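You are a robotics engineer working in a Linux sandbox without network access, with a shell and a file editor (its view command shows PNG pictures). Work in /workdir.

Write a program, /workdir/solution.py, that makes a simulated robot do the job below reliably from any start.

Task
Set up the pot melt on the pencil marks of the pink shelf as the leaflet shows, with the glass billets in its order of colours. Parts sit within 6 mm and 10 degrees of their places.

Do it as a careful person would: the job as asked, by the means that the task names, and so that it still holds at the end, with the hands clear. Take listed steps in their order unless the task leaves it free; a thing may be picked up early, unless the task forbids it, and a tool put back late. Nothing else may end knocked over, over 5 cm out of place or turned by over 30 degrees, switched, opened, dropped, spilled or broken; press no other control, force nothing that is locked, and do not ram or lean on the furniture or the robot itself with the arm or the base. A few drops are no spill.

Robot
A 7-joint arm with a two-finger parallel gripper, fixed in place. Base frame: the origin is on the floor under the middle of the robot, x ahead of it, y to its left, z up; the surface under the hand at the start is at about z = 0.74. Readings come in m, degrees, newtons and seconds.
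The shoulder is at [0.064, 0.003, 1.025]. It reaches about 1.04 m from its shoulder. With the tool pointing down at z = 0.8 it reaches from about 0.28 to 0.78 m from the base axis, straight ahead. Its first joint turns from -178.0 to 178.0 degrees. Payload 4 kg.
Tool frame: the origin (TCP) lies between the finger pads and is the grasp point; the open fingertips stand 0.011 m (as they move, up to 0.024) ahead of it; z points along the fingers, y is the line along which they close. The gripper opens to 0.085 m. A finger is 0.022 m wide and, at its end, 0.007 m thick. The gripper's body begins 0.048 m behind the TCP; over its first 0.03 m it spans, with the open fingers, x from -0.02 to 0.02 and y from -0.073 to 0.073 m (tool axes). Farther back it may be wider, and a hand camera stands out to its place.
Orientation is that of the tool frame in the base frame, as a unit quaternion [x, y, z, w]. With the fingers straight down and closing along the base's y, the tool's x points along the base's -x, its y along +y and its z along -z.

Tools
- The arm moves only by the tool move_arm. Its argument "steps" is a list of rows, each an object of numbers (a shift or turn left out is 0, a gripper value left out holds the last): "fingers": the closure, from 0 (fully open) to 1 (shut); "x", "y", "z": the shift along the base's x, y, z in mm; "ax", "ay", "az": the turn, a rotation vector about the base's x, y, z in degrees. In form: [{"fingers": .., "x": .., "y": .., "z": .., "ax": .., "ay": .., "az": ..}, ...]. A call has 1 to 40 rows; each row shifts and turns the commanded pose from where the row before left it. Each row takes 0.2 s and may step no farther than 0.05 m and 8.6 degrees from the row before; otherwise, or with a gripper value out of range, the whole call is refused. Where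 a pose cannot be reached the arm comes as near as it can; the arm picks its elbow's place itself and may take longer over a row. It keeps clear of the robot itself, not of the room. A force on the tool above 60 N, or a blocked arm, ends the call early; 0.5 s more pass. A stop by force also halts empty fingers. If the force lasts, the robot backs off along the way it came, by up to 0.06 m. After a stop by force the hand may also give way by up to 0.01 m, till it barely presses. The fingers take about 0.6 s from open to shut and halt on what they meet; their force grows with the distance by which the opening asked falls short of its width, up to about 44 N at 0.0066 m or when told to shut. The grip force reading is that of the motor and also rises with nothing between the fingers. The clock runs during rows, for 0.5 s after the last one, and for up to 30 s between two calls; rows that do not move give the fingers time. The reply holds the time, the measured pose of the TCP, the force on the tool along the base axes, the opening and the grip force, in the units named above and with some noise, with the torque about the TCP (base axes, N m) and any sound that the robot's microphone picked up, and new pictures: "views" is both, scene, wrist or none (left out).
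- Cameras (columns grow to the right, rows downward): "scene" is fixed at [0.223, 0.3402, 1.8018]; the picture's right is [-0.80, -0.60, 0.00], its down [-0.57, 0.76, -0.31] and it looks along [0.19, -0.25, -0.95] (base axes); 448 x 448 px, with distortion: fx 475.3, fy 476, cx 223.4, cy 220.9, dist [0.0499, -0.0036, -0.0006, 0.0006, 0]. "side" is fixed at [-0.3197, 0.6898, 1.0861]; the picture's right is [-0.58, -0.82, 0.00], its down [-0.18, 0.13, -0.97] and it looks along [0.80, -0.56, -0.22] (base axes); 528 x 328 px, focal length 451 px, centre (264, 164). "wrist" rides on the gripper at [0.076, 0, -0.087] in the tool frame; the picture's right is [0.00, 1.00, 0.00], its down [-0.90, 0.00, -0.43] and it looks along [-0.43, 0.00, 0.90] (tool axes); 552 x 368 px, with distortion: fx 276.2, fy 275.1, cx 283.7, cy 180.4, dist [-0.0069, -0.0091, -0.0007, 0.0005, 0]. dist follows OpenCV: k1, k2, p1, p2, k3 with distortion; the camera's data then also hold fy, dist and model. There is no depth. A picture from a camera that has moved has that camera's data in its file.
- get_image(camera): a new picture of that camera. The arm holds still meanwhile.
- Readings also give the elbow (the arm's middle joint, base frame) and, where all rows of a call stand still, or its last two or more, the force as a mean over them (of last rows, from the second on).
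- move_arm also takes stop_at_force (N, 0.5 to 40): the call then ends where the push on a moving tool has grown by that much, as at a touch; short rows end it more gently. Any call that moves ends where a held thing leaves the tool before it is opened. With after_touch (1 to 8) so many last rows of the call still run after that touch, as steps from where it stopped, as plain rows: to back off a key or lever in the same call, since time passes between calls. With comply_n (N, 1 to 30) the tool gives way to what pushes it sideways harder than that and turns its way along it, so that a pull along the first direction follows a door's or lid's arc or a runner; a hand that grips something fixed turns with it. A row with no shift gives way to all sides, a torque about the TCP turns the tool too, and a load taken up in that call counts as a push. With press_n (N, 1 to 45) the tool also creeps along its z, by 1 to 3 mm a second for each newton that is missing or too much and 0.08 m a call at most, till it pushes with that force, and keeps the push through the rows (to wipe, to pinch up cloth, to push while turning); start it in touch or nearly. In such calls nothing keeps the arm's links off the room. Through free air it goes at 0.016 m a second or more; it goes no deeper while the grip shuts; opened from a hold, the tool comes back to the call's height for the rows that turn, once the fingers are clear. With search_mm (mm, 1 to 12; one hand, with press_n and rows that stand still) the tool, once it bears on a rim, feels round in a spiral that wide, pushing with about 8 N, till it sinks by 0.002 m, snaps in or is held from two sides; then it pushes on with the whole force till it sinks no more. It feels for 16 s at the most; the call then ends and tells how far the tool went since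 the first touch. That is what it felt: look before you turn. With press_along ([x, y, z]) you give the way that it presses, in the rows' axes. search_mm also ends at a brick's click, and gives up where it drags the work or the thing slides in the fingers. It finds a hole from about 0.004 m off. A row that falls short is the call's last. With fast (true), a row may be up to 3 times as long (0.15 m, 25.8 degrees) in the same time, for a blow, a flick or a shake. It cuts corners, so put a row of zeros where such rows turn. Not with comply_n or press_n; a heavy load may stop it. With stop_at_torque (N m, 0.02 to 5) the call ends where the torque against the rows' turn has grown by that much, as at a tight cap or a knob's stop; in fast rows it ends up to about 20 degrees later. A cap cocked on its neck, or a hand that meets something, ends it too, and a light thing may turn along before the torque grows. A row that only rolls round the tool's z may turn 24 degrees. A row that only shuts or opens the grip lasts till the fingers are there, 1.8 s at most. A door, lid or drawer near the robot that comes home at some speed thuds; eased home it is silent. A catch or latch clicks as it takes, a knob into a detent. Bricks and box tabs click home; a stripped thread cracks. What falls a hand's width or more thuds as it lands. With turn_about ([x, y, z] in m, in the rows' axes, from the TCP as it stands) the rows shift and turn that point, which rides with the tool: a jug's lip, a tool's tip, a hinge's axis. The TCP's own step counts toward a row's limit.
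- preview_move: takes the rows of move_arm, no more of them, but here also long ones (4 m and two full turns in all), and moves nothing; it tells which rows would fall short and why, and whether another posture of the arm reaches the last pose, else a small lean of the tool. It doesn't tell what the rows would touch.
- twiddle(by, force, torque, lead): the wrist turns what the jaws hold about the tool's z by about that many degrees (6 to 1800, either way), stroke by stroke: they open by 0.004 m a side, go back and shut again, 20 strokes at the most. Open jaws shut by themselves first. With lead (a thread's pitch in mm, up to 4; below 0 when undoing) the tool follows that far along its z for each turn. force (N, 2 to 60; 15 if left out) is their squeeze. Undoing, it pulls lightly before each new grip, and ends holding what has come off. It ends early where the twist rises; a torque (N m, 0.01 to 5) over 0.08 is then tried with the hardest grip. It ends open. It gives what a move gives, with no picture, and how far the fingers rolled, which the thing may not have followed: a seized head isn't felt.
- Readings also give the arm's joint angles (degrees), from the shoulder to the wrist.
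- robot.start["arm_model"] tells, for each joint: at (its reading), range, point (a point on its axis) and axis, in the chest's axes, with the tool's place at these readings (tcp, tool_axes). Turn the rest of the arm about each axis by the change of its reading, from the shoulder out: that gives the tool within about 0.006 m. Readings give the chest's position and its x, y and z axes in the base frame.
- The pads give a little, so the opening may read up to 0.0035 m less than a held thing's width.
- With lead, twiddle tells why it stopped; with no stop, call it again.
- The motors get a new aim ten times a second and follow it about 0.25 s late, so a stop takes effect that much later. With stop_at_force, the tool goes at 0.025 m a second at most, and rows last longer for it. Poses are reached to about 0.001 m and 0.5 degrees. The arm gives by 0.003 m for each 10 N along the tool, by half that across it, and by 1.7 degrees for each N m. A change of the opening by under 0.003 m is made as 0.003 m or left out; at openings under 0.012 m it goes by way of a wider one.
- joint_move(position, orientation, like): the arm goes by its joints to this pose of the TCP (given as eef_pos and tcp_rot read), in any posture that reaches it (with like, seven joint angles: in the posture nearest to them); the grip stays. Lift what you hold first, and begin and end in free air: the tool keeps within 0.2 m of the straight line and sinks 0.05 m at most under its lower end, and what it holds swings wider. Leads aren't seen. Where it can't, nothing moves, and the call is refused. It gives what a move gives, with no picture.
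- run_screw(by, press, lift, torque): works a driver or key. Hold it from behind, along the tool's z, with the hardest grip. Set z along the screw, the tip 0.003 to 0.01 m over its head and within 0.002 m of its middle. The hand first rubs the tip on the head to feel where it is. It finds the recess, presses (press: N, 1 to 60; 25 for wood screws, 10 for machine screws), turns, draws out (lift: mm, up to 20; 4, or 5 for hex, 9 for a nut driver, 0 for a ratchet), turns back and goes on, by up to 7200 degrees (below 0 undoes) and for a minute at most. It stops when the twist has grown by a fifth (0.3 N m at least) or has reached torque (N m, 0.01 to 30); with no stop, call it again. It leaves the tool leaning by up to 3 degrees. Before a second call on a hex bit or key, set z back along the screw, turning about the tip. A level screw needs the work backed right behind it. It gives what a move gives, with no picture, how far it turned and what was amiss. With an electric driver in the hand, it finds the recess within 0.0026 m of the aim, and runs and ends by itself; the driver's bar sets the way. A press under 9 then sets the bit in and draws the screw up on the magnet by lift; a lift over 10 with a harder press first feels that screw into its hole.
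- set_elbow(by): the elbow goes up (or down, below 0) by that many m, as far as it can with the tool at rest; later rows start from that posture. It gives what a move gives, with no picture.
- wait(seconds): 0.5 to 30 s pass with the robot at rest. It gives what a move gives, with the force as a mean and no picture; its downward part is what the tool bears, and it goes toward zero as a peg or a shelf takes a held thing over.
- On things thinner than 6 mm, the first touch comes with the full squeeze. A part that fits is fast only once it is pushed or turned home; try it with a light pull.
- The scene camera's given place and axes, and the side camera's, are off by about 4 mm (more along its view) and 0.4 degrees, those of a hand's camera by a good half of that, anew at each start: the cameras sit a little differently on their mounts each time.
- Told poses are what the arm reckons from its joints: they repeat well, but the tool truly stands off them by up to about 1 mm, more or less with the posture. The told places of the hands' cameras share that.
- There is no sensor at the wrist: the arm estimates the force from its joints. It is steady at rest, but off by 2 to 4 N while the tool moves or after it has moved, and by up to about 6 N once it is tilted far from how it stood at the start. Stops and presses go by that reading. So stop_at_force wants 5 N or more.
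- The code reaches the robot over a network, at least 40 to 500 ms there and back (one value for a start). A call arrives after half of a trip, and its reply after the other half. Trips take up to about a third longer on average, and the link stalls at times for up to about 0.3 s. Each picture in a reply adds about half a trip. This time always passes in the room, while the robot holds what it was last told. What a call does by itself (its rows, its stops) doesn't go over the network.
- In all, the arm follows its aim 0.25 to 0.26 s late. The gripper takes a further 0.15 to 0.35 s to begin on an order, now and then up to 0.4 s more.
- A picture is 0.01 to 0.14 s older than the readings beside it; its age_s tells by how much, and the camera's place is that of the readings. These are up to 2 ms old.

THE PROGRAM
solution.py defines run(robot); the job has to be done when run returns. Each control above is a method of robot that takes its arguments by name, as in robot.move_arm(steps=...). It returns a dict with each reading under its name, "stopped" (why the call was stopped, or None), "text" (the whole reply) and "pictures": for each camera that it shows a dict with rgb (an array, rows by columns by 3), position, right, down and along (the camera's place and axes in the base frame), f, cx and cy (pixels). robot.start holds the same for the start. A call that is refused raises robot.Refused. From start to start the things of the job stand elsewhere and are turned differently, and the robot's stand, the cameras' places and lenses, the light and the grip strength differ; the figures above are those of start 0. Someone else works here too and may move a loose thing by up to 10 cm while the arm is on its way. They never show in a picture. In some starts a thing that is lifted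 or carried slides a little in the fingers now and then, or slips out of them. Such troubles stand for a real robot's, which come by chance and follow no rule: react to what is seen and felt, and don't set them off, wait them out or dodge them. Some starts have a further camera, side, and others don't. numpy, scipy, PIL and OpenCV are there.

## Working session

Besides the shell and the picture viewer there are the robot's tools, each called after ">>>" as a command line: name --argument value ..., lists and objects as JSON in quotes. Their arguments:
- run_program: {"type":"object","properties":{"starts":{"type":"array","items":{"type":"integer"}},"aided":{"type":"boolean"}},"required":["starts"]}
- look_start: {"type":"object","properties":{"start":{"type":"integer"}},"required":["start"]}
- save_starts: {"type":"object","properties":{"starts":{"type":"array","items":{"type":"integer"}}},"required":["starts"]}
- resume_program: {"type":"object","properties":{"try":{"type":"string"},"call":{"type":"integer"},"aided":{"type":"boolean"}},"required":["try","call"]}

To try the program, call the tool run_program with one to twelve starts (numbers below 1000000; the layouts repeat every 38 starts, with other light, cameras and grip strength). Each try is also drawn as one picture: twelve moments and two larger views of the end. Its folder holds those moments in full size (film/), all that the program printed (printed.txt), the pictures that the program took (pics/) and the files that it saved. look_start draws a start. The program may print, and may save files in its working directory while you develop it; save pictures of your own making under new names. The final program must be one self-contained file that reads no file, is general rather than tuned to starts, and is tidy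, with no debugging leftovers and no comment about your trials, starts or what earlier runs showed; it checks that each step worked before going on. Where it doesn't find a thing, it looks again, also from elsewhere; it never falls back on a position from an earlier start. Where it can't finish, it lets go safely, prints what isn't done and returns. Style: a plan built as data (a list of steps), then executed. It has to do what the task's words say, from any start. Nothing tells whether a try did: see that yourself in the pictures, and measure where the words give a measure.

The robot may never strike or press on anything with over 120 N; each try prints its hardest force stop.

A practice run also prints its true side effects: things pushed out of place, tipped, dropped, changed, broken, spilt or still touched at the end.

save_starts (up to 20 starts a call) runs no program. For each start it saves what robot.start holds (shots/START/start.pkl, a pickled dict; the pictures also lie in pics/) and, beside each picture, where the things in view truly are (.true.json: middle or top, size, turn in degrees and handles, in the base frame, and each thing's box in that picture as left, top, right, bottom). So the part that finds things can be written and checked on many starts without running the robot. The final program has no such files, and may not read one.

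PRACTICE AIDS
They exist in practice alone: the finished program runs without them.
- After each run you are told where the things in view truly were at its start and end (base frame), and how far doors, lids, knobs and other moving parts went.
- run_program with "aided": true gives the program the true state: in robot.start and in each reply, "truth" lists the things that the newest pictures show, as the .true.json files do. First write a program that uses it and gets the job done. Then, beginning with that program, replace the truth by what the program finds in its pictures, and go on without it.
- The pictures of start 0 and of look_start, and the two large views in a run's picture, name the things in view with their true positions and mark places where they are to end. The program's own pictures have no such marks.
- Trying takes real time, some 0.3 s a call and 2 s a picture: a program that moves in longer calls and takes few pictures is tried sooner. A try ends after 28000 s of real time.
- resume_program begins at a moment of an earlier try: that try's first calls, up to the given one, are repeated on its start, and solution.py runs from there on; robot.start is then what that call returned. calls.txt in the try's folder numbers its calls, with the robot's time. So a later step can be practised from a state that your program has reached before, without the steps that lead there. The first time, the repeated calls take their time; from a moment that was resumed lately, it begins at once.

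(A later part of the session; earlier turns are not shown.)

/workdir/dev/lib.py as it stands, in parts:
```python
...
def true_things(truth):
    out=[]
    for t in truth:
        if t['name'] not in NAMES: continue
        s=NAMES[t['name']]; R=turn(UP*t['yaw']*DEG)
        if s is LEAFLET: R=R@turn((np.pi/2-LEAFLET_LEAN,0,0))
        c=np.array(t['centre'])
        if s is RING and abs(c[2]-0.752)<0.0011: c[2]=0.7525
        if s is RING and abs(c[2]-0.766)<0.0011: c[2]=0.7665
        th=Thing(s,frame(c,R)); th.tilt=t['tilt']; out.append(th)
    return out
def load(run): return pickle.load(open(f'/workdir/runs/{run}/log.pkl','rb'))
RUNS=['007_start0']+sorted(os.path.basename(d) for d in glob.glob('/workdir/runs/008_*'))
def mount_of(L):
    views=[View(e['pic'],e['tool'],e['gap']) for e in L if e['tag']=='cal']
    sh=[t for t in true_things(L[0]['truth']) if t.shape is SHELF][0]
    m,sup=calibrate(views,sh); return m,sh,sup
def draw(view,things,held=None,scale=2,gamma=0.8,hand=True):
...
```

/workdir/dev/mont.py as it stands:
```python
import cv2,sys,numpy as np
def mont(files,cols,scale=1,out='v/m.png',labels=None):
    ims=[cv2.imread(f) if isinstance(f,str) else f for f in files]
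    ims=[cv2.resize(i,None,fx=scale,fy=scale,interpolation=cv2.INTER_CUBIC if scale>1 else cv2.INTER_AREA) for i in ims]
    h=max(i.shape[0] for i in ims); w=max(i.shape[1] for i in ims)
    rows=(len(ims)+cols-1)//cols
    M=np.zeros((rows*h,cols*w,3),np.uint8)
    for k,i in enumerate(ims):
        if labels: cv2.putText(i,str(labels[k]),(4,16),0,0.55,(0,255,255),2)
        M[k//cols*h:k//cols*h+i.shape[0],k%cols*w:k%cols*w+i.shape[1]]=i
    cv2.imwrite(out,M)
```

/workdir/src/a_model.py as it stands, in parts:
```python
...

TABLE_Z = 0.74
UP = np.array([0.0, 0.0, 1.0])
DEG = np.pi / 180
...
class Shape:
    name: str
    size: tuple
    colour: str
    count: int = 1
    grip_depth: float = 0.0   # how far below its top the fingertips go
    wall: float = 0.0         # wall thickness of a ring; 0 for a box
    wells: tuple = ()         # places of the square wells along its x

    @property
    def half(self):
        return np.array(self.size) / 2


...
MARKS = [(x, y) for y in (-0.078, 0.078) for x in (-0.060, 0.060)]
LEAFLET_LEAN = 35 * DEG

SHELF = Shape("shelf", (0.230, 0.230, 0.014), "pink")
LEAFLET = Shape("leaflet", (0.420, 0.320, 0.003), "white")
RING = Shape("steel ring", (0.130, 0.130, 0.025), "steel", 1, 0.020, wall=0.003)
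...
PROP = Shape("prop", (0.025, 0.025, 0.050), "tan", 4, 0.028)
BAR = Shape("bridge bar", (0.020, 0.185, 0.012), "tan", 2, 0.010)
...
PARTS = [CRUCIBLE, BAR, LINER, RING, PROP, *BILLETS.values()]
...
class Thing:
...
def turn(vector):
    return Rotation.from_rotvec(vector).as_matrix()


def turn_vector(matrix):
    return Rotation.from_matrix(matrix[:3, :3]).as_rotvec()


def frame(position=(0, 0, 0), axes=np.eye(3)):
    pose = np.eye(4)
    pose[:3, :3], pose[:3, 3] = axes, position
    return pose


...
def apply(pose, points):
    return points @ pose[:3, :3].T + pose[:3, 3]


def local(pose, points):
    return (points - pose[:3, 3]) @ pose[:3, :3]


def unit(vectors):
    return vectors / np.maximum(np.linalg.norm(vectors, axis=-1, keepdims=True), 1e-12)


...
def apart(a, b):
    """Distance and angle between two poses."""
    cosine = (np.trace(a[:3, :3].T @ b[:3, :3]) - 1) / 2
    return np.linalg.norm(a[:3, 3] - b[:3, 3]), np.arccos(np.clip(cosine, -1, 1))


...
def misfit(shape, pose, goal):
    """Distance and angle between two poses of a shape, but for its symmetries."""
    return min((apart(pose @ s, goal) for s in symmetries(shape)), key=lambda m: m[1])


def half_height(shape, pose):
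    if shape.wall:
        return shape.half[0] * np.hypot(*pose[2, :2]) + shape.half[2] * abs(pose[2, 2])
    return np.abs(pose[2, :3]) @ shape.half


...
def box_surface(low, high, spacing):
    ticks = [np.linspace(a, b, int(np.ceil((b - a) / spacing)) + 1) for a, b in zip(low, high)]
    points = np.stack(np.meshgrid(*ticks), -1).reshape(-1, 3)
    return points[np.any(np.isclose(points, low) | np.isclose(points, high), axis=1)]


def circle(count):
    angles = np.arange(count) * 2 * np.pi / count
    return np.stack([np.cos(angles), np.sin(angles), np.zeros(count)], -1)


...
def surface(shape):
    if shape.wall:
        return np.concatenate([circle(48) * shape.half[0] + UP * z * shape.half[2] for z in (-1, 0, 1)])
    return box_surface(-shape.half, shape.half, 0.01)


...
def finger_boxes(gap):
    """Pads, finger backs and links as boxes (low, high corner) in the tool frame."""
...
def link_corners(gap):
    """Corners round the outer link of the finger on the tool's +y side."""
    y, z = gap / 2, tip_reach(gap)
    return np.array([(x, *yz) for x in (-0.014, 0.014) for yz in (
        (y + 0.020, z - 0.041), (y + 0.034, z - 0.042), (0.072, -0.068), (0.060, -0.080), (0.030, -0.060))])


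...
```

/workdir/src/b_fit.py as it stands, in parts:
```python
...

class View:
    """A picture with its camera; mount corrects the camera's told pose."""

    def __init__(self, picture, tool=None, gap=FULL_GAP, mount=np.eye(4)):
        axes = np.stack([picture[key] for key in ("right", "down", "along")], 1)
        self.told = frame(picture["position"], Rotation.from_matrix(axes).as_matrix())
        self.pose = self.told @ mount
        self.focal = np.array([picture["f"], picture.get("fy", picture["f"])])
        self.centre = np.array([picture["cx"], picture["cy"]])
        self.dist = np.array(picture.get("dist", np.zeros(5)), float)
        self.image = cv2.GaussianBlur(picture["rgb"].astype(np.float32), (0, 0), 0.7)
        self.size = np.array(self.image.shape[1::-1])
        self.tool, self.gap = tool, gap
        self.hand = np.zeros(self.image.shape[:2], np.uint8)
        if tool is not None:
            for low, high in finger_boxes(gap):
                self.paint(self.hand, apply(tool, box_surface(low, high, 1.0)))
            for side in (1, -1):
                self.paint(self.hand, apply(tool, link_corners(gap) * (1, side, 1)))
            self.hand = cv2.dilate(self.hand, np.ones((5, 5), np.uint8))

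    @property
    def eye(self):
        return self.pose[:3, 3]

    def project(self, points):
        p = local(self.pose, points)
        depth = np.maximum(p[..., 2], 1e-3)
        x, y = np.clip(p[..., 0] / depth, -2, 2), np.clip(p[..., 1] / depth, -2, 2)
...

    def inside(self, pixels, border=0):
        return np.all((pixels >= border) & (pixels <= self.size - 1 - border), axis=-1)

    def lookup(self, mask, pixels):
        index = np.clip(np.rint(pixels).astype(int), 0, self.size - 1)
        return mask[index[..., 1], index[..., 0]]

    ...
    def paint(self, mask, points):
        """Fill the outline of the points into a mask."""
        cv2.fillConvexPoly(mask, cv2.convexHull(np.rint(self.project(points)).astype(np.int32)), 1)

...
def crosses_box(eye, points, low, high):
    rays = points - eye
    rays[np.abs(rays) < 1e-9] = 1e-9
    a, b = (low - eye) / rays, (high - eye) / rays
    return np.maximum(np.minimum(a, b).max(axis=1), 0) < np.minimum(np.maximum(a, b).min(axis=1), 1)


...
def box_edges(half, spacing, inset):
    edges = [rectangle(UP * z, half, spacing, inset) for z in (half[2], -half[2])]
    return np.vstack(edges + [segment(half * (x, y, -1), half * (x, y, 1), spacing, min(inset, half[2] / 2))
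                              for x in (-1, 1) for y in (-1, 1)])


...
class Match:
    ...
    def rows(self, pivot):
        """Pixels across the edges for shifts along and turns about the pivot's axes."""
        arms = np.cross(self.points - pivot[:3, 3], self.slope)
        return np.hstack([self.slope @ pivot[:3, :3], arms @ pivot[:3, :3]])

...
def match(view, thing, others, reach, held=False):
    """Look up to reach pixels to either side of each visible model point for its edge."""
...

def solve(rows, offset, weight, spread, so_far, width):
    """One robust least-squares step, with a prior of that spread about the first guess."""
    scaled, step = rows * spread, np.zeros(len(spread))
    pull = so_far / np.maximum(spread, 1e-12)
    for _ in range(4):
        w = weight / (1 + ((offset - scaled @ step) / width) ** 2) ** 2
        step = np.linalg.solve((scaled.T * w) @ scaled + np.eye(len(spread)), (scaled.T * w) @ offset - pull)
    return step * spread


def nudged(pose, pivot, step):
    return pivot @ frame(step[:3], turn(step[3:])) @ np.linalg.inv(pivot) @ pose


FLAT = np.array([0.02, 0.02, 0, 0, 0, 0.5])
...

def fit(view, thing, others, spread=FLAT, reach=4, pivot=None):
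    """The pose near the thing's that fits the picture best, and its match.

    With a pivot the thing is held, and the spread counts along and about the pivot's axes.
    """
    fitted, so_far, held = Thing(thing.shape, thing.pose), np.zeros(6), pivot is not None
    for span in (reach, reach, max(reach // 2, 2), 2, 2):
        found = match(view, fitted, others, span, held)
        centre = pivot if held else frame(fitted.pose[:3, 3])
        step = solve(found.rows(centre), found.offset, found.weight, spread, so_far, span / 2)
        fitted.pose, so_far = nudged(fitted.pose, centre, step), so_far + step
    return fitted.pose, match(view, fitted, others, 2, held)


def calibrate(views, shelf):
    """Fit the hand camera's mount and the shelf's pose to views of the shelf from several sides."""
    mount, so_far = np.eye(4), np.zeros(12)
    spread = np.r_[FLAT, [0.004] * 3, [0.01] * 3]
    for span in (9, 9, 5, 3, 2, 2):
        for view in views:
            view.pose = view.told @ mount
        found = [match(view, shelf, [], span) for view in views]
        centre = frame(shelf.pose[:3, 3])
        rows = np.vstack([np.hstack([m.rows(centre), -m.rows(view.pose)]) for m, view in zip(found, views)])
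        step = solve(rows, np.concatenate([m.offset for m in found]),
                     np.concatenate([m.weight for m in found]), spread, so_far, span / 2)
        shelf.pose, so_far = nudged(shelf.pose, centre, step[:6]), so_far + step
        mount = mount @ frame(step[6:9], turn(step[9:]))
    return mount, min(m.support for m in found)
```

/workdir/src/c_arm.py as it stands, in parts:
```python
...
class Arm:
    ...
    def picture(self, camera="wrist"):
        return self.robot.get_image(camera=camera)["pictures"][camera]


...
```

```bash
cd /workdir && python - <<'EOF'
import re
p='src/a_model.py'; s=open(p).read()
s=s.replace("LEAFLET_LEAN = 35 * DEG","LEAFLET_LEAN = 30 * DEG").replace('(0.420, 0.320, 0.003), "white")','(0.421, 0.321, 0.010), "paper")')
open(p,'w').write(s)
p='src/b_fit.py'; s=open(p).read()
old=s[s.index("class View:"):s.index("    @property\n    def eye")]
new='''class View:
    """A picture from the wrist camera; mount corrects the camera's told pose."""

    def __init__(self, picture, tool, gap, mount):
        axes = np.stack([picture[key] for key in ("right", "down", "along")], 1)
        self.told = frame(picture["position"], Rotation.from_matrix(axes).as_matrix())
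        self.pose = self.told @ mount
        self.focal = np.array([picture["f"], picture.get("fy", picture["f"])])
        self.centre = np.array([picture["cx"], picture["cy"]])
        self.dist = np.array(picture.get("dist", np.zeros(5)), float)
        self.image = cv2.GaussianBlur(picture["rgb"].astype(np.float32), (0, 0), 0.7)
        self.size = np.array(self.image.shape[1::-1])
        self.tool, self.gap = tool, gap
        hand = np.zeros(self.image.shape[:2], np.uint8)
        for low, high in finger_boxes(gap):
            self.paint(hand, apply(tool, box_surface(low, high, 1.0)))
        for side in (1, -1):
            self.paint(hand, apply(tool, link_corners(gap) * (1, side, 1)))
        self.hand = cv2.dilate(hand, np.ones((5, 5), np.uint8))

'''
s=s.replace(old,new)
s=s.replace('''    def inside(self, pixels, border=0):''','''    def on_level(self, pixels, height):
        """Where the rays through the pixels come down to a height."""
        matrix = np.vstack([np.c_[np.diag(self.focal), self.centre], (0, 0, 1)])
        flat = cv2.undistortPoints(pixels.astype(float).reshape(-1, 1, 2), matrix, self.dist)[:, 0]
        rays = np.c_[flat, np.ones(len(flat))] @ self.pose[:3, :3].T
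        return self.eye + rays * ((height - self.eye[2]) / np.minimum(rays[:, 2], -0.05))[:, None]

    def inside(self, pixels, border=0):''')
old=s[s.index("def fit(view"):s.index("def calibrate")]
new='''def fit(views, thing, others, spread=FLAT, reach=4, pivot=None):
    """The pose near the thing's that fits the pictures best, and its match in the last of them.

    With a pivot the thing is held, and the spread counts along and about the pivot's axes.
    """
    fitted, so_far, held = Thing(thing.shape, thing.pose), np.zeros(6), pivot is not None
    for span in (reach, reach, max(reach // 2, 2), 2, 2):
        found = [match(view, fitted, others, span, held) for view in views]
        centre = pivot if held else frame(fitted.pose[:3, 3])
        step = solve(found, [m.rows(centre) for m in found], spread, so_far, span / 2)
        fitted.pose, so_far = nudged(fitted.pose, centre, step), so_far + step
    return fitted.pose, match(views[-1], fitted, others, 2, held)


'''
s=s.replace(old,new)
s=s.replace('''def solve(rows, offset, weight, spread, so_far, width):
    """One robust least-squares step, with a prior of that spread about the first guess."""
    scaled, step = rows * spread, np.zeros(len(spread))
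''','''def solve(matches, rows, spread, so_far, width):
    """One robust least-squares step, with a prior of that spread about the first guess."""
    offset = np.concatenate([m.offset for m in matches])
    weight = np.concatenate([m.weight for m in matches])
    scaled, step = np.vstack(rows) * spread, np.zeros(len(spread))
''')
s=s.replace('''        rows = np.vstack([np.hstack([m.rows(centre), -m.rows(view.pose)]) for m, view in zip(found, views)])
        step = solve(rows, np.concatenate([m.offset for m in found]),
                     np.concatenate([m.weight for m in found]), spread, so_far, span / 2)
''','''        rows = [np.hstack([m.rows(centre), -m.rows(view.pose)]) for m, view in zip(found, views)]
        step = solve(found, rows, spread, so_far, span / 2)
''')
open(p,'w').write(s)
EOF
cat > src/b_find.py <<'EOF'
# ---------------------------------------------------------------- finding things by their colours

def tints(view):
    """How reddish and how yellowish each pixel is."""
    log = np.log(cv2.GaussianBlur(view.image, (0, 0), 0.8) + 4)
    return log[..., :2] - log[..., 1:]


def table_tint(views):
    """The commonest tint among the bluer pixels, which is that of the slate-grey table."""
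    values = np.vstack([tints(view)[view.hand == 0] for view in views])
    values = values[values.sum(axis=1) < np.percentile(values.sum(axis=1), 35)]
    return np.median(values, axis=0)


def colour_masks(view, table):
    red, yellow = np.moveaxis(tints(view) - table, -1, 0)
    level = np.log(view.image.mean(axis=2) + 4)
    return {"teal": red < -0.2,
            "red": (red > 0.35) & (yellow < 0.38 * red),
            "clay": (red > 0.3) & (yellow > 0.38 * red) & (yellow < 1.3 * red),
            "yellow": (yellow > 0.55) & (yellow > 2.5 * red),
            "tan": (red > 0.06) & (yellow > np.maximum(0.17, 1.15 * red)) & (yellow < 0.48),
            "pink": (red > 0.09) & (red < 0.25) & (yellow < red),
            "white": (red > -0.01) & (red < 0.09) & (red + yellow > 0.055) & (yellow < 0.17),
            "paper": red + yellow > 0.055,
            "rim": cv2.morphologyEx(level, cv2.MORPH_TOPHAT, np.ones((9, 9), np.uint8)) > 0.08}


def covered(view, things):
    """The pixels that the hand or one of the things takes up."""
    mask = np.zeros_like(view.hand)
    for thing in things:
        if thing.shape.wall:
            wall = apply(thing.pose, surface(thing.shape)).reshape(3, -1, 3)
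            inner = wall + unit(wall.mean(axis=1, keepdims=True) - wall) * thing.shape.wall
            pieces = [np.vstack([*wall[:, [k - 1, k]], *inner[:, [k - 1, k]]]) for k in range(wall.shape[1])]
        else:
            pieces = [apply(thing.pose, surface(thing.shape))]
        for points in pieces:
            ahead = points[local(view.pose, points)[:, 2] > 0.02]
            if len(ahead):
                view.paint(mask, ahead)
    return (cv2.dilate(mask, np.ones((5, 5), np.uint8)) | view.hand) > 0


@lru_cache(None)
def attitudes(shape):
    """The ways in which a shape rests on a flat top: for each side that it can lie on, its turns."""
    if shape.wall:
        return [[np.eye(3)]]
    if shape is LEAFLET:
        return [[turn(UP * a * DEG) @ turn((np.pi / 2 - LEAFLET_LEAN, 0, 0)) for a in range(0, 360, 10)]]
    if shape.size[0] == shape.size[1] < shape.size[2]:
        return [[turn(UP * a * DEG) for a in range(0, 90, 15)],
                [turn(UP * a * DEG) @ turn((np.pi / 2, 0, 0)) for a in range(0, 180, 15)]]
    return [[turn(UP * a * DEG) for a in range(0, 180, 6)]]


def probes(shape, axes, eye):
    """Points just inside and just outside a shape's outline; all from its middle, as is the eye."""
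    if shape.wall:
        rim, top = circle(40), UP * shape.half[2]
        radius = shape.half[0] - shape.wall / 2
        return rim * radius + top, np.vstack([rim * (radius + d) + top for d in (-0.006, 0.006)])
    spacing, margin = max(shape.size) / 6, 0.003 + max(shape.size) / 60
    inner = box_edges(np.maximum(shape.half - margin / 2, 0.002), spacing, 0)[:, :3]
    outer = box_edges(shape.half + margin, spacing, 0)[:, :3]
    eye, half = eye @ axes, shape.half + 0.7 * margin
    outer = outer[~crosses_box(eye, 2 * outer - eye, -half, half)]
    return inner @ axes.T, outer @ axes.T


def agreement(view, evidence, shape, axes, centres):
    """For each of the centres: up to 2 if the shape there covers its colour, and no more."""
    inner, outer = probes(shape, axes, view.eye - centres.mean(axis=0))
    pixels = view.project(centres[:, None] + np.vstack([inner, outer]))
    votes = view.lookup(evidence, pixels) * view.inside(pixels)
    return votes[:, :len(inner)].mean(axis=1) - votes[:, len(inner):].mean(axis=1)


def resting(view, pixels, height, shelf):
    """The points seen at the pixels that are so high above the table or the shelf."""
    points = view.on_level(pixels, TABLE_Z + height)
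    if shelf:
        raised = view.on_level(pixels, TABLE_Z + SHELF.size[2] + height)
        on_shelf = np.abs(local(shelf.pose, raised)[:, :2]).max(axis=1) < SHELF.half[0]
        points[on_shelf] = raised[on_shelf]
    return points[np.hypot(points[:, 0], points[:, 1]) < WORK_RADIUS]


def ring_places(view, mask, shape, shelf):
    """The middles of the circles that most of the marked pixels lie on."""
    pixels = np.argwhere(mask)[:, ::-1]
    if len(pixels) < 50:
        return
    rim = view.on_level(pixels[::1 + len(pixels) // 6000], TABLE_Z + shape.size[2])
    cells = np.rint((rim[:, None, :2] + circle(72)[:, :2] * (shape.half[0] - shape.wall / 2)) / 0.005)
    cells = cells.reshape(-1, 2)
    count = int(WORK_RADIUS / 0.005)
    edges = np.arange(-count, count + 2) - 0.5
    votes = cv2.GaussianBlur(np.histogram2d(*cells.T, [edges, edges])[0], (0, 0), 0.7)
    votes -= cv2.GaussianBlur(votes, (0, 0), 3)
    for _ in range(4):
        i, j = np.unravel_index(votes.argmax(), votes.shape)
        votes[max(i - 6, 0):i + 7, max(j - 6, 0):j + 7] = 0
        middle = np.array([[(i - count) * 0.005, (j - count) * 0.005, TABLE_Z + shape.size[2]]])
        yield resting(view, view.project(middle), shape.size[2], shelf) - UP * shape.half[2]


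def box_places(view, mask, shape, height, shelf):
    """For each patch of marked pixels of about the right size, places well inside it."""
    depth = cv2.distanceTransform(mask.astype(np.uint8), cv2.DIST_L2, 3)
    count, labels = cv2.connectedComponents((depth > 2).astype(np.uint8))
    width = sorted(shape.size)[1]
    for label in range(1, count):
        pixels = np.argwhere(labels == label)[:, ::-1]
        middle = view.on_level(pixels.mean(axis=0), TABLE_Z + height)[0]
        scale = view.focal[0] / max(local(view.pose, middle)[2], 0.05)   # pixels for each m
        inner = view.lookup(depth, pixels) / (width * scale)
        pixels = pixels[(inner > 0.25) & (inner < 1.3)]
        pixels = pixels[np.all(pixels % max(int(width * scale / 8), 1) == 0, axis=1)]
        if 0 < len(pixels) < 900:
            yield resting(view, pixels, height, shelf)


def guesses(view, masks, shape, things):
    """Poses at which the shape would explain pixels that the things leave unexplained, best first."""
    shelf = next((t for t in things if t.shape is SHELF and shape in PARTS), None)
    known = covered(view, [t for t in things if t is not shelf])
    mask = masks["rim" if shape.wall else shape.colour] & ~known
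    evidence = np.where(known, 0, np.where(mask, 1, -1)).astype(np.int8)
    found = []
    for turns in attitudes(shape):
        height = half_height(shape, frame(axes=turns[0]))
        for centres in (ring_places(view, mask, shape, shelf) if shape.wall
                        else box_places(view, mask, shape, height, shelf)):
            if len(centres):
                scores = np.array([agreement(view, evidence, shape, axes, centres) for axes in turns])
                i, j = np.unravel_index(scores.argmax(), scores.shape)
                found.append(sharpened(view, evidence, shape, frame(centres[j], turns[i])))
    return sorted(found, key=lambda guess: -guess[0])


def sharpened(view, evidence, shape, pose):
    """Climb from a rough pose to the one that agrees best with the colours."""
    grid = np.array([(x, y, 0) for x in (0, -1, 1) for y in (0, -1, 1)])
    for size in (2, 2, 1, 1, 0.5):
        centres = pose[:3, 3] + grid * size * (0.001 + sorted(shape.size)[1] / 80)
        turns = [turn(UP * a * size * DEG) @ pose[:3, :3] for a in ((0,) if shape.wall else (0, -1.5, 1.5))]
        scores = np.array([agreement(view, evidence, shape, axes, centres) for axes in turns])
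        i, j = np.unravel_index(scores.argmax(), scores.shape)
        pose = frame(centres[j], turns[i])
    return scores.max(), pose
EOF
sed -i 's/^TABLE_Z = 0.74$/TABLE_Z = 0.74\nWORK_RADIUS = 1.1/' src/a_model.py
cd dev && python - <<'EOF'
s=open('lib.py').read()
s=s.replace("        if s is LEAFLET: R=R@turn((np.pi/2-LEAFLET_LEAN,0,0))\n        c=np.array(t['centre'])\n","        c=np.array(t['centre'])\n        if s is LEAFLET:\n            R=R@turn((np.pi/2-LEAFLET_LEAN,0,0)); c=c+R[:,2]*0.0145; c[2]=TABLE_Z+half_height(s,frame(axes=R))\n")
s=s.replace("View(e['pic'],e['tool'],e['gap']) for","View(e['pic'],e['tool'],e['gap'],np.eye(4)) for")
s=s.replace("true_things(L[0]['truth']) if t.shape is SHELF","true_things([e for e in L if e['tag']=='cal'][0]['truth']) if t.shape is SHELF")
open('lib.py','w').write(s)
EOF
cat > t8.py <<'EOF'
from lib import *
from collections import defaultdict
res=defaultdict(list); tm=defaultdict(float); nv=0
for run in RUNS:
    L=load(run); m,sh,_=mount_of(L)
    es=[e for e in L if e['tag']=='survey2']
    V=[View(e['pic'],e['tool'],e['gap'],m) for e in es]
    tt=table_tint(V); print(run,tt,[table_tint([v]) for v in V])
    allT=[]
    for e in L:
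        if e['tag'] in('scene','survey','survey2'):
            for t in true_things(e['truth']):
                if not any(o.shape is t.shape and apart(o.pose,t.pose)[0]<0.005 for o in allT): allT.append(t)
    for k,v in enumerate(V):
        M=colour_masks(v,tt); nv+=1
        for shape in [SHELF,LEAFLET]+PARTS:
            known=[t for t in allT if t.shape in (SHELF,LEAFLET) and shape not in(SHELF,LEAFLET) or (shape is PROP and t.shape is BAR) or (shape is LEAFLET and t.shape is SHELF)]
            t0=time.time(); G=guesses(v,M,shape,known); tm[shape.name]+=time.time()-t0
            hit=set()
            for sc,p in G:
                if sc<0.6: continue
                p2,mm=fit([v],Thing(shape,p),[t for t in known if t.shape is not SHELF])
                c=[(misfit(shape,p2,t.pose),i) for i,t in enumerate(allT) if t.shape is shape]
                (d,a),i=min(c)
                good=d<0.006 and a<8*DEG
                if good: hit.add(i)
                res[shape.name].append((good,round(sc,2),round(mm.support,2),round(mm.share,2),round(d*1000,1),round(a/DEG),run[9:],k))
            for i,t in enumerate(allT):
                if t.shape is shape and i not in hit:
                    mm=match(v,t,[o for o in allT if o is not t],2)
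                    if mm.share>0.7: print('  missed',shape.name,run,k,round(mm.share,2))
for n,r in res.items():
    g=np.array([x[1:6] for x in r if x[0]]); print(n,len(g),'t',round(tm[n]/nv,3),'min',g.min(0),'med',np.median(g,0),'max',g.max(0))
    print('     bad',[tuple(float(y) if not isinstance(y,str) else y for y in x[1:]) for x in sorted([x for x in r if not x[0]],key=lambda x:-x[1]-x[2])[:6]])
EOF
python t8.py
```

```text
007_start0 [-0.04 -0.03] [array([-0.04, -0.04], dtype=float32), array([-0.03, -0.03], dtype=float32), array([-0.03, -0.03], dtype=float32)]
  missed red billet 007_start0 1 0.71
  missed yellow billet 007_start0 2 0.79
008_start10 [-0.08 -0.02] [array([-0.08, -0.02], dtype=float32), array([-0.08, -0.01], dtype=float32), array([-0.08, -0.02], dtype=float32)]
  missed leaflet 008_start10 1 0.71
008_start14 [-0.04  0.03] [array([-0.04,  0.03], dtype=float32), array([-0.04,  0.03], dtype=float32), array([-0.04,  0.03], dtype=float32)]
  missed bridge bar 008_start14 0 1.0
  missed bridge bar 008_start14 0 1.0
  missed teal billet 008_start14 1 1.0
  missed white billet 008_start14 2 1.0
008_start17 [0.02 0.04] [array([0.02, 0.04], dtype=float32), array([0.02, 0.04], dtype=float32), array([0.02, 0.04], dtype=float32)]
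  missed bridge bar 008_start17 0 1.0
008_start2 [-0.01  0.02] [array([-0.01,  0.02], dtype=float32), array([-0.01,  0.02], dtype=float32), array([-0.01,  0.02], dtype=float32)]
  missed prop 008_start2 1 1.0
  missed teal billet 008_start2 1 0.97
  missed red billet 008_start2 2 1.0
  missed white billet 008_start2 2 1.0
  missed yellow billet 008_start2 2 1.0
008_start21 [-0.01 -0.01] [array([-0.01, -0.01], dtype=float32), array([-0.01, -0.01], dtype=float32), array([-0.01, -0.01], dtype=float32)]
  missed bridge bar 008_start21 0 1.0
  missed shelf 008_start21 1 1.0
  missed bridge bar 008_start21 1 1.0
  missed bridge bar 008_start21 1 1.0
  missed white billet 008_start21 1 1.0
008_start23 [-0.02  0.04] [array([-0.02,  0.04], dtype=float32), array([-0.02,  0.04], dtype=float32), array([-0.03,  0.04], dtype=float32)]
  missed bridge bar 008_start23 1 1.0
  missed red billet 008_start23 1 1.0
  missed red billet 008_start23 2 1.0
  missed white billet 008_start23 2 1.0
  missed yellow billet 008_start23 2 1.0
008_start3 [-0.01  0.02] [array([-0.01,  0.02], dtype=float32), array([-0.01,  0.02], dtype=float32), array([-0.01,  0.03], dtype=float32)]
  missed bridge bar 008_start3 0 1.0
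  missed shelf 008_start3 1 1.0
  missed bridge bar 008_start3 1 1.0
  missed bridge bar 008_start3 1 1.0
  missed teal billet 008_start3 2 0.78
008_start5 [-0.02  0.02] [array([-0.02,  0.02], dtype=float32), array([-0.02,  0.02], dtype=float32), array([-0.02,  0.02], dtype=float32)]
  missed bridge bar 008_start5 0 1.0
  missed bridge bar 008_start5 0 1.0
  missed shelf 008_start5 1 1.0
  missed yellow billet 008_start5 2 1.0Traceback (most recent call last):
  File "/workdir/dev/t8.py", line 33, in <module>
    g=np.array([x[1:6] for x in r if x[0]]); print(n,len(g),'t',round(tm[n]/nv,3),'min',g.min(0),'med',np.median(g,0),'max',g.max(0))
                                                                                        ~~~~~^^^
    return umr_minimum(a, axis, None, out, keepdims, initial, where)
ValueError: zero-size array to reduction operation minimum which has no identity
```

```bash
cd /workdir/dev && sed -i 's/g=np.array(\[x\[1:6\] for x in r if x\[0\]\]);/g=np.array([x[1:6] for x in r if x[0]] or [[0]*5]);/; s/^    tt=table_tint(V).*/    tt=table_tint(V)/' t8.py && python t8.py | grep -v missed
```

```text
leaflet 1 t 0.034 min [0 0 0 0 0] med [0. 0. 0. 0. 0.] max [0 0 0 0 0]
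     bad [(0.7, 0.84, 0.35, 810.1, 93.0, '10', 2.0), (0.77, 0.67, 0.66, 823.2, 80.0, '5', 0.0), (0.97, 0.38, 0.63, 907.2, 91.0, '3', 0.0), (0.92, 0.34, 0.53, 820.6, 20.0, '21', 0.0), (0.75, 0.42, 0.6, 815.7, 79.0, '2', 0.0), (0.75, 0.31, 0.42, 775.4, 83.0, '10', 0.0)]
bridge bar 24 t 0.248 min [1.05 0.73 0.51 0.6  0.  ] med [2.   0.97 1.   1.25 0.  ] max [2.  1.  1.  4.8 1. ]
     bad [(2.0, 0.82, 1.0, 32.1, 0.0, '14', 0.0), (1.0, 0.49, 0.55, 698.6, 59.0, '2', 0.0), (0.96, 0.43, 0.57, 603.3, 82.0, '21', 0.0), (0.92, 0.45, 0.57, 219.9, 61.0, '23', 1.0), (1.04, 0.29, 0.84, 306.9, 39.0, '21', 1.0), (1.03, 0.3, 1.0, 249.3, 39.0, '21', 1.0)]
fibre liner 12 t 0.02 min [0.69 0.72 0.5  0.4  1.  ] med [1.47 0.93 0.95 1.15 3.5 ] max [2.   0.97 1.   2.6  5.  ]
     bad [(1.38, 0.75, 1.0, 444.0, 1.0, '3', 1.0), (0.99, 0.78, 0.72, 512.3, 4.0, '5', 1.0), (1.0, 0.76, 0.7, 501.4, 5.0, '2', 1.0), (0.95, 0.79, 0.53, 506.5, 3.0, '21', 1.0), (1.06, 0.67, 0.99, 536.0, 2.0, '14', 0.0), (0.85, 0.82, 0.77, 455.5, 5.0, '17', 0.0)]
steel ring 14 t 0.019 min [0.82 0.71 0.44 0.5  1.  ] med [1.85 0.9  0.94 1.2  2.5 ] max [2.   0.97 1.   4.   4.  ]
     bad [(1.32, 0.66, 1.0, 506.2, 4.0, '21', 2.0), (1.27, 0.67, 0.96, 512.2, 2.0, '5', 2.0), (1.2, 0.73, 0.96, 536.7, 3.0, '10', 2.0), (1.25, 0.61, 1.0, 522.7, 1.0, '14', 2.0), (1.19, 0.59, 1.0, 464.0, 2.0, '23', 2.0), (1.11, 0.64, 0.72, 441.0, 1.0, '3', 2.0)]
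prop 54 t 0.114 min [1.2  0.73 0.62 0.2  0.  ] med [2.   0.92 1.   1.   1.  ] max [2.  1.  1.  4.2 7. ]
     bad [(2.0, 0.91, 1.0, 17.5, 90.0, '10', 1.0), (1.83, 0.85, 1.0, 17.6, 90.0, '2', 1.0), (1.83, 0.79, 1.0, 18.2, 90.0, '21', 1.0), (1.67, 0.92, 1.0, 14.0, 90.0, '3', 1.0), (1.67, 0.9, 0.91, 18.5, 90.0, '3', 0.0), (1.67, 0.72, 1.0, 19.7, 90.0, '17', 1.0)]
white billet 8 t 0.241 min [1.37 0.87 0.63 0.4  1.  ] med [2.   0.92 1.   1.45 3.5 ] max [2.   0.99 1.   2.5  8.  ]
     bad [(2.0, 0.84, 1.0, 1.4, 13.0, '21', 1.0), (2.0, 0.78, 1.0, 2.1, 14.0, '23', 2.0), (2.0, 0.73, 1.0, 1.2, 19.0, '14', 2.0), (2.0, 0.69, 1.0, 1.4, 32.0, '2', 2.0), (2.0, 0.65, 1.0, 22.6, 90.0, '2', 2.0), (1.77, 0.62, 1.0, 18.8, 90.0, '3', 2.0)]
yellow billet 15 t 0.029 min [1.61 0.83 0.94 0.4  0.  ] med [1.83 0.91 1.   1.3  2.  ] max [2.   0.98 1.   2.6  7.  ]
     bad [(1.56, 0.98, 1.0, 3.3, 9.0, '23', 2.0), (1.67, 0.78, 1.0, 22.9, 90.0, '5', 2.0), (1.67, 0.74, 1.0, 9.4, 7.0, '5', 2.0), (1.61, 0.77, 1.0, 10.3, 5.0, '2', 2.0), (1.52, 0.83, 0.8, 23.2, 93.0, '3', 1.0), (1.56, 0.77, 1.0, 21.7, 90.0, '17', 2.0)]
shelf 6 t 0.018 min [1.34 0.66 0.87 0.3  0.  ] med [1.88 0.68 0.98 1.1  0.  ] max [2.  1.  1.  3.1 0. ]
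     bad [(0.96, 0.27, 1.0, 49.4, 0.0, '21', 1.0), (0.96, 0.26, 1.0, 42.9, 0.0, '5', 1.0), (0.96, 0.23, 1.0, 24.0, 0.0, '3', 1.0)]
red billet 9 t 0.023 min [1.83 0.83 1.   0.5  0.  ] med [2.   0.91 1.   1.1  2.  ] max [2.   0.94 1.   2.6  8.  ]
     bad [(2.0, 0.86, 1.0, 1.7, 10.0, '2', 2.0), (1.89, 0.9, 0.98, 23.5, 90.0, '23', 1.0), (1.89, 0.87, 1.0, 4.6, 8.0, '23', 1.0), (2.0, 0.75, 1.0, 1.6, 18.0, '23', 2.0), (1.83, 0.72, 1.0, 18.0, 91.0, '17', 1.0), (1.67, 0.73, 1.0, 16.6, 90.0, '2', 1.0)]
teal billet 12 t 0.032 min [1.38 0.74 0.68 0.1  1.  ] med [2.   0.94 1.   1.05 3.5 ] max [2.   0.99 1.   3.4  7.  ]
     bad [(2.0, 0.82, 1.0, 1.0, 13.0, '14', 1.0), (2.0, 0.68, 1.0, 2.1, 26.0, '2', 1.0), (1.78, 0.75, 1.0, 19.4, 92.0, '0', 2.0), (1.59, 0.8, 1.0, 20.9, 90.0, '17', 2.0), (1.78, 0.55, 1.0, 1.7, 24.0, '3', 2.0), (1.67, 0.65, 1.0, 24.7, 91.0, '3', 2.0)]
crucible 17 t 0.041 min [1.28 0.64 0.67 0.5  0.  ] med [2.   0.91 1.   1.2  0.  ] max [2.   0.96 1.   3.8  1.  ]
     bad []
```

```bash
cd /workdir/dev && cat > t9.py <<'EOF'
from lib import *
L=load('008_start3'); m,sh,_=mount_of(L)
e=[e for e in L if e['tag']=='survey2'][1]; v=View(e['pic'],e['tool'],e['gap'],m); M=colour_masks(v,table_tint([v]))
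print(sh.pose, np.round(turn_vector(sh.pose)/DEG))
im=draw(v,[],None,2)
for shape in (SHELF,BAR):
  for sc,p in guesses(v,M,shape,[]):
    print(shape.name,sc,p[:3,3],turn_vector(p)/DEG)
    i,o=probes(shape,p[:3,:3],v.eye-p[:3,3])
    for q,c in ((i,(0,255,0)),(o,(0,0,255))):
        for x in v.project(q+p[:3,3]): cv2.circle(im,tuple((x*2).astype(int)),2,c,-1)
cv2.imwrite('../v/a.png',im)
EOF
python t9.py
```

```text
[[ 0.74  0.68  0.    0.26]
 [-0.68  0.74  0.    0.51]
 [ 0.    0.    1.    0.75]
 [ 0.    0.    0.    1.  ]] [  0.   0. -43.]
shelf 0.9642857142857143 [0.28 0.53 0.75] [ 0.  0. 48.]
bridge bar 0.9310344827586207 [0.25 0.72 0.75] [ 0.  0. 63.]
bridge bar 0.688034188034188 [-0.    0.6   0.75] [ 0.  0. 30.]
bridge bar 0.6111111111111112 [0.43 0.73 0.75] [ 0.  0. 99.]
bridge bar 0.5076628352490422 [0.37 0.77 0.75] [ 0.  0. 24.]
bridge bar 0.4700854700854701 [0.57 0.28 0.75] [ 0.  0. 24.]
bridge bar 0.45726495726495725 [0.54 0.25 0.75] [ 0.  0. 48.]
bridge bar 0.4444444444444444 [0.39 0.72 0.75] [ 0.  0. 18.]
bridge bar 0.33333333333333337 [0.55 0.61 0.75] [ 0.  0. 42.]
```

View /workdir/v/a.png

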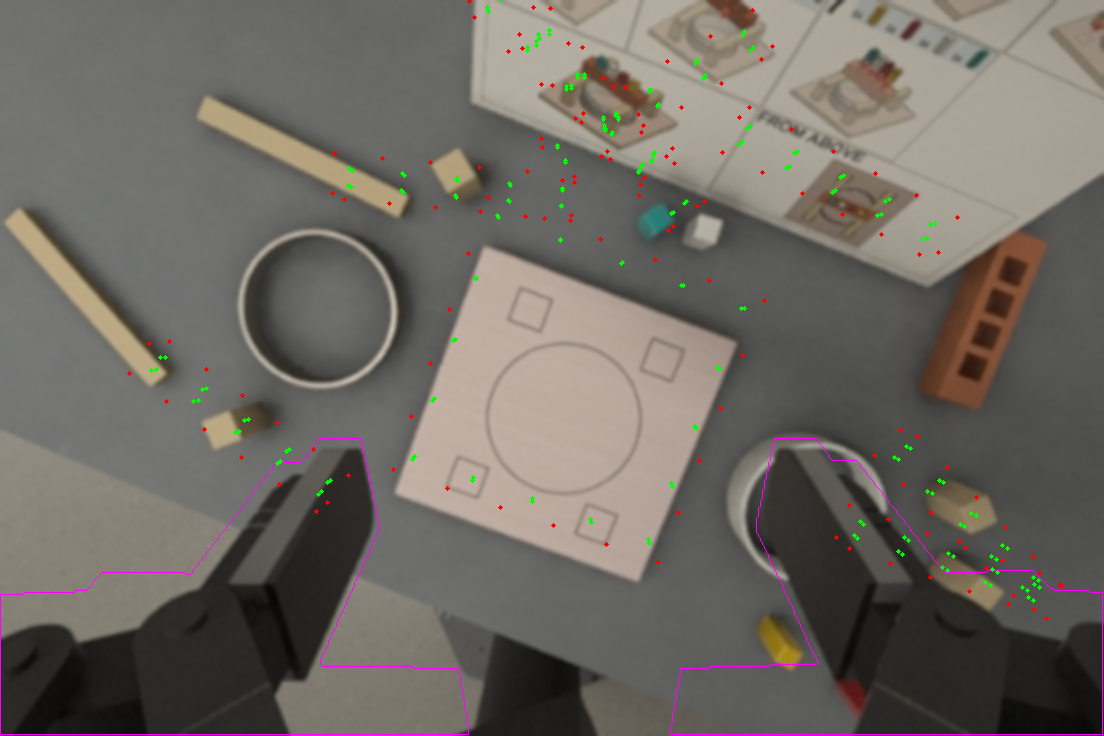

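```bash
cd /workdir && python - <<'EOF'
p='src/b_find.py'; s=open(p).read()
s=s[:s.index("def probes(")]
s+='''@lru_cache(None)
def edge_points(shape):
    return box_edges(shape.half, max(shape.size) / 7, 0.001)[:, :3]


class Evidence:
    """The pixels of one colour in a view that the hand and the known things do not account for."""

    def __init__(self, view, mask, known):
        self.view, self.known, self.mask = view, known, mask & ~known
        self.depth = cv2.distanceTransform(self.mask.astype(np.uint8), cv2.DIST_L2, 3)
        self.shortfall = cv2.distanceTransform((~(mask | known)).astype(np.uint8), cv2.DIST_L2, 3)

    def agreement(self, shape, axes, centres, slack):
        """For each centre: 1 if the shape there fills a patch of the colour, 0 or less if not."""
        view, middle = self.view, centres.mean(axis=0)
        if shape.wall:
            rim, radius = circle(40), shape.half[0] - shape.wall / 2
            inner, *outer = (rim * (radius + d) + UP * shape.half[2] for d in (0, -0.007, 0.007))
            outer = np.vstack(outer)
        else:
            inner, eye, core = edge_points(shape), (view.eye - middle) @ axes, shape.half - 2e-4
            outer = inner[~crosses_box(eye, 2 * inner - eye, -core, core)]
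        span = 1.5 + slack * view.scale(middle)
        score = 1.0
        for points, excess, free in ((inner, self.shortfall, 0.5), (outer, self.depth, 0.0 if shape.wall else 1.0)):
            pixels = view.project(centres[:, None] + points @ axes.T)
            miss = np.clip((view.lookup(excess, pixels) - free) / span, 0, 1)
            unseen = view.lookup(self.known, pixels) | ~view.inside(pixels)
            score = score - np.where(unseen, 0.3, miss).mean(axis=1)
        return score

    def best(self, shape, turns, centres, slack):
        scores = np.array([self.agreement(shape, axes, centres, slack) for axes in turns])
        i, j = np.unravel_index(scores.argmax(), scores.shape)
        return scores[i, j], frame(centres[j], turns[i])

    def guesses(self, shape, shelf):
        """Poses at which the shape would account for a patch of the colour."""
        grid = np.array([(x, y, 0) for x in (0, -1, 1) for y in (0, -1, 1)])
        width = 0.03 if shape.wall else sorted(shape.size)[1]
        for turns in attitudes(shape):
            height = half_height(shape, frame(axes=turns[0]))
            places = self.ring_places if shape.wall else self.board_places if shape is LEAFLET else self.box_places
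            for centres in places(shape, height, shelf):
                if not len(centres):
                    continue
                score, pose = self.best(shape, turns, centres, width / 6)
                if score < 0.3:
                    continue
                for size in (1, 1, 0.5, 0.5, 0.25, 0.12):
                    nearby = [turn(UP * a * size * DEG) @ pose[:3, :3] for a in ((0,) if shape.wall else (0, -4, 4))]
                    score, pose = self.best(shape, nearby, pose[:3, 3] + grid * size * width / 12, size * width / 8)
                if score > 0.4:
                    yield Thing(shape, pose)

    def resting(self, pixels, height, shelf):
        """The points seen at the pixels that are so high above the table or the shelf."""
        points = self.view.on_level(pixels, TABLE_Z + height)
        if shelf:
            raised = self.view.on_level(pixels, TABLE_Z + SHELF.size[2] + height)
            on_shelf = np.abs(local(shelf.pose, raised)[:, :2]).max(axis=1) < SHELF.half[0]
            points[on_shelf] = raised[on_shelf]
        return points[np.hypot(points[:, 0], points[:, 1]) < WORK_RADIUS]

    def ring_places(self, shape, height, shelf):
        """The middles of the circles that most of the pixels lie on."""
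        pixels, cell = np.argwhere(self.mask)[:, ::-1], 0.005
        if len(pixels) < 50:
            return
        rim = self.view.on_level(pixels[::1 + len(pixels) // 6000], TABLE_Z + 2 * height)
        middles = (rim[:, None, :2] + circle(72)[:, :2] * (shape.half[0] - shape.wall / 2)).reshape(-1, 2)
        ticks = np.arange(-WORK_RADIUS, WORK_RADIUS, cell)
        votes = np.histogram2d(*middles.T, [ticks - cell / 2] * 2)[0]
        votes = cv2.GaussianBlur(votes, (0, 0), 0.7) - cv2.GaussianBlur(votes, (0, 0), 3)
        for _ in range(4):
            i, j = np.unravel_index(votes.argmax(), votes.shape)
            votes[max(i - 6, 0):i + 7, max(j - 6, 0):j + 7] = 0
            middle = self.view.project(np.array([[ticks[i], ticks[j], TABLE_Z + 2 * height]]))
            yield self.resting(middle, 2 * height, shelf) - UP * height

    def box_places(self, shape, height, shelf):
        """For each patch of about the right width, places well inside it."""
        count, labels = cv2.connectedComponents((self.depth > 2).astype(np.uint8))
        for label in range(1, count):
            pixels = np.argwhere(labels == label)[:, ::-1]
            middle = self.view.on_level(pixels.mean(axis=0), TABLE_Z + height)[0]
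            width = sorted(shape.size)[1] * self.view.scale(middle)
            depth = self.view.lookup(self.depth, pixels) / width
            on_grid = np.all(pixels % max(int(width / 7), 2) == 0, axis=1)
            if 0.25 < depth.max() < 1.5:
                yield self.resting(pixels[on_grid & (depth > min(0.6 * depth.max(), 0.35))][:600], height, shelf)

    def board_places(self, shape, height, shelf):
        """Places all round the shelf; the leaflet's middle is seldom in the picture."""
        ticks = np.arange(-0.6, 0.6, 0.04)
        places = np.array([(x, y, 0) for x in ticks for y in ticks if np.hypot(x, y) > 0.15])
        places = places + (*shelf.pose[:2, 3], TABLE_Z + height)
        reach = np.hypot(places[:, 0], places[:, 1])
        yield places[(reach > np.hypot(*shelf.pose[:2, 3])) & (reach < WORK_RADIUS)]


def colour_of(shape):
    return "rim" if shape.wall else shape.colour


def merit(thing, evidence, others):
    """How well a thing bears out in all the views that should show it; above 0 is well."""
    total = 0.0
    for seen in evidence:
        found = match(seen.view, thing, others, 2)
        if found.share > 0.25:
            fill = seen.agreement(thing.shape, thing.pose[:3, :3], thing.pose[None, :3, 3], 0.0)[0]
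            total += found.share * (found.support + min(fill + 0.6 * (1 - found.share), 1) - 1.25)
    return total


def search(views, masks, shapes, things):
    """Further things of the shapes that the views show, with their merits, best first."""
    shelf = next((t for t in things if t.shape is SHELF), None)
    others = [t for t in things if t is not shelf]
    known = [covered(view, others) for view in views]
    found = []
    for shape in shapes:
        evidence = [Evidence(view, mask[colour_of(shape)], hidden) for view, mask, hidden in zip(views, masks, known)]
        for seen in evidence:
            for thing in seen.guesses(shape, shelf):
                thing.pose, _ = fit([seen.view], thing, others)
                if len(views) > 1:
                    thing.pose, _ = fit(views, thing, others, reach=3)
                found.append((merit(thing, evidence, others), thing))
    return sorted(found, key=lambda entry: -entry[0])
'''
open(p,'w').write(s)
p='src/b_fit.py'; s=open(p).read()
s=s.replace('''    def on_level(self''','''    def scale(self, point):
        """Pixels for each m at a point."""
        return self.focal[0] / max(local(self.pose, point)[2], 0.05)

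    def on_level(self''')
open(p,'w').write(s)
EOF
cd dev && cat > t8.py <<'EOF'
from lib import *
from collections import defaultdict
res=defaultdict(list); tm=defaultdict(float); nv=0
single=len(sys.argv)>1
for run in RUNS:
  L=load(run); m,sh,_=mount_of(L)
  es=[e for e in L if e['tag']=='survey2']
  VV=[View(e['pic'],e['tool'],e['gap'],m) for e in es]
  tt=table_tint(VV)
  allT=[]
  for e in L:
        if e['tag'] in('scene','survey','survey2'):
            for t in true_things(e['truth']):
                if not any(o.shape is t.shape and apart(o.pose,t.pose)[0]<0.005 for o in allT): allT.append(t)
  for k,V in enumerate([[v] for v in VV] if single else [VV]):
        M=[colour_masks(v,tt) for v in V]; nv+=1
        for shape in [SHELF,LEAFLET]+PARTS:
            known=[t for t in allT if t.shape in (SHELF,LEAFLET) and shape not in(SHELF,LEAFLET) or (shape is PROP and t.shape is BAR) or (shape is LEAFLET and t.shape is SHELF)]
            t0=time.time(); G=search(V,M,[shape],known); tm[shape.name]+=time.time()-t0
            hit=set(); acc=[]
            for sc,th in G:
                if any(apart(th.pose,o.pose)[0]<0.03 for o in acc): continue
                acc.append(th)
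                c=[(misfit(shape,th.pose,t.pose),i) for i,t in enumerate(allT) if t.shape is shape]
                (d,a),i=min(c)
                good=d<0.007 and a<15*DEG
                if good: hit.add(i)
                res[shape.name].append((good,round(sc,2),round(d*1000,1),round(a/DEG),run[9:],k))
            for i,t in enumerate(allT):
                if t.shape is shape and i not in hit:
                    sh_=[round(match(v,t,[o for o in allT if o is not t],2).share,2) for v in V]
                    if max(sh_)>0.7 or not single: print('  missed',shape.name,run,k,np.array(sh_))
for n,r in res.items():
    g=np.array([x[1:4] for x in r if x[0]] or [[0]*3]); print(n,len(g),'t',round(tm[n]/nv,3),'min',g.min(0),'med',np.median(g,0),'max',g.max(0))
    print('     bad',[tuple(float(y) if not isinstance(y,str) else y for y in x[1:]) for x in sorted([x for x in r if not x[0]],key=lambda x:-x[1])[:6]])
EOF
python t8.py & python t8.py 1 > o1.txt; wait; cat o1.txt
```

```text
  missed leaflet 007_start0 0 [0.17 0.55 0.5 ]
  missed prop 007_start0 0 [0.   0.27 0.  ]Traceback (most recent call last):
  File "/workdir/dev/t8.py", line 19, in <module>
    t0=time.time(); G=search(V,M,[shape],known); tm[shape.name]+=time.time()-t0
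                      ~~~~~~^^^^^^^^^^^^^^^^^^^
  File "b_find", line 186, in search
  File "b_find", line 104, in guesses
  File "b_find", line 151, in box_places
  File "b_find", line 118, in resting
  File "b_fit", line 44, in on_level
cv2.error: OpenCV(4.12.0) /io/opencv/modules/calib3d/src/undistort.dispatch.cpp:347: error: (-215:Assertion failed) CV_IS_MAT(_src) && CV_IS_MAT(_dst) && (_src->rows == 1 || _src->cols == 1) && (_dst->rows == 1 || _dst->cols == 1) && _src->cols + _src->rows - 1 == _dst->rows + _dst->cols - 1 && (CV_MAT_TYPE(_src->type) == CV_32FC2 || CV_MAT_TYPE(_src->type) == CV_64FC2) && (CV_MAT_TYPE(_dst->type) == CV_32FC2 || CV_MAT_TYPE(_dst->type) == CV_64FC2) in function 'cvUndistortPointsInternal'

Traceback (most recent call last):
  File "/workdir/dev/t8.py", line 19, in <module>
    t0=time.time(); G=search(V,M,[shape],known); tm[shape.name]+=time.time()-t0
                      ~~~~~~^^^^^^^^^^^^^^^^^^^
  File "b_find", line 186, in search
  File "b_find", line 104, in guesses
  File "b_find", line 151, in box_places
  File "b_find", line 118, in resting
  File "b_fit", line 44, in on_level
cv2.error: OpenCV(4.12.0) /io/opencv/modules/calib3d/src/undistort.dispatch.cpp:347: error: (-215:Assertion failed) CV_IS_MAT(_src) && CV_IS_MAT(_dst) && (_src->rows == 1 || _src->cols == 1) && (_dst->rows == 1 || _dst->cols == 1) && _src->cols + _src->rows - 1 == _dst->rows + _dst->cols - 1 && (CV_MAT_TYPE(_src->type) == CV_32FC2 || CV_MAT_TYPE(_src->type) == CV_64FC2) && (CV_MAT_TYPE(_dst->type) == CV_32FC2 || CV_MAT_TYPE(_dst->type) == CV_64FC2) in function 'cvUndistortPointsInternal'
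```

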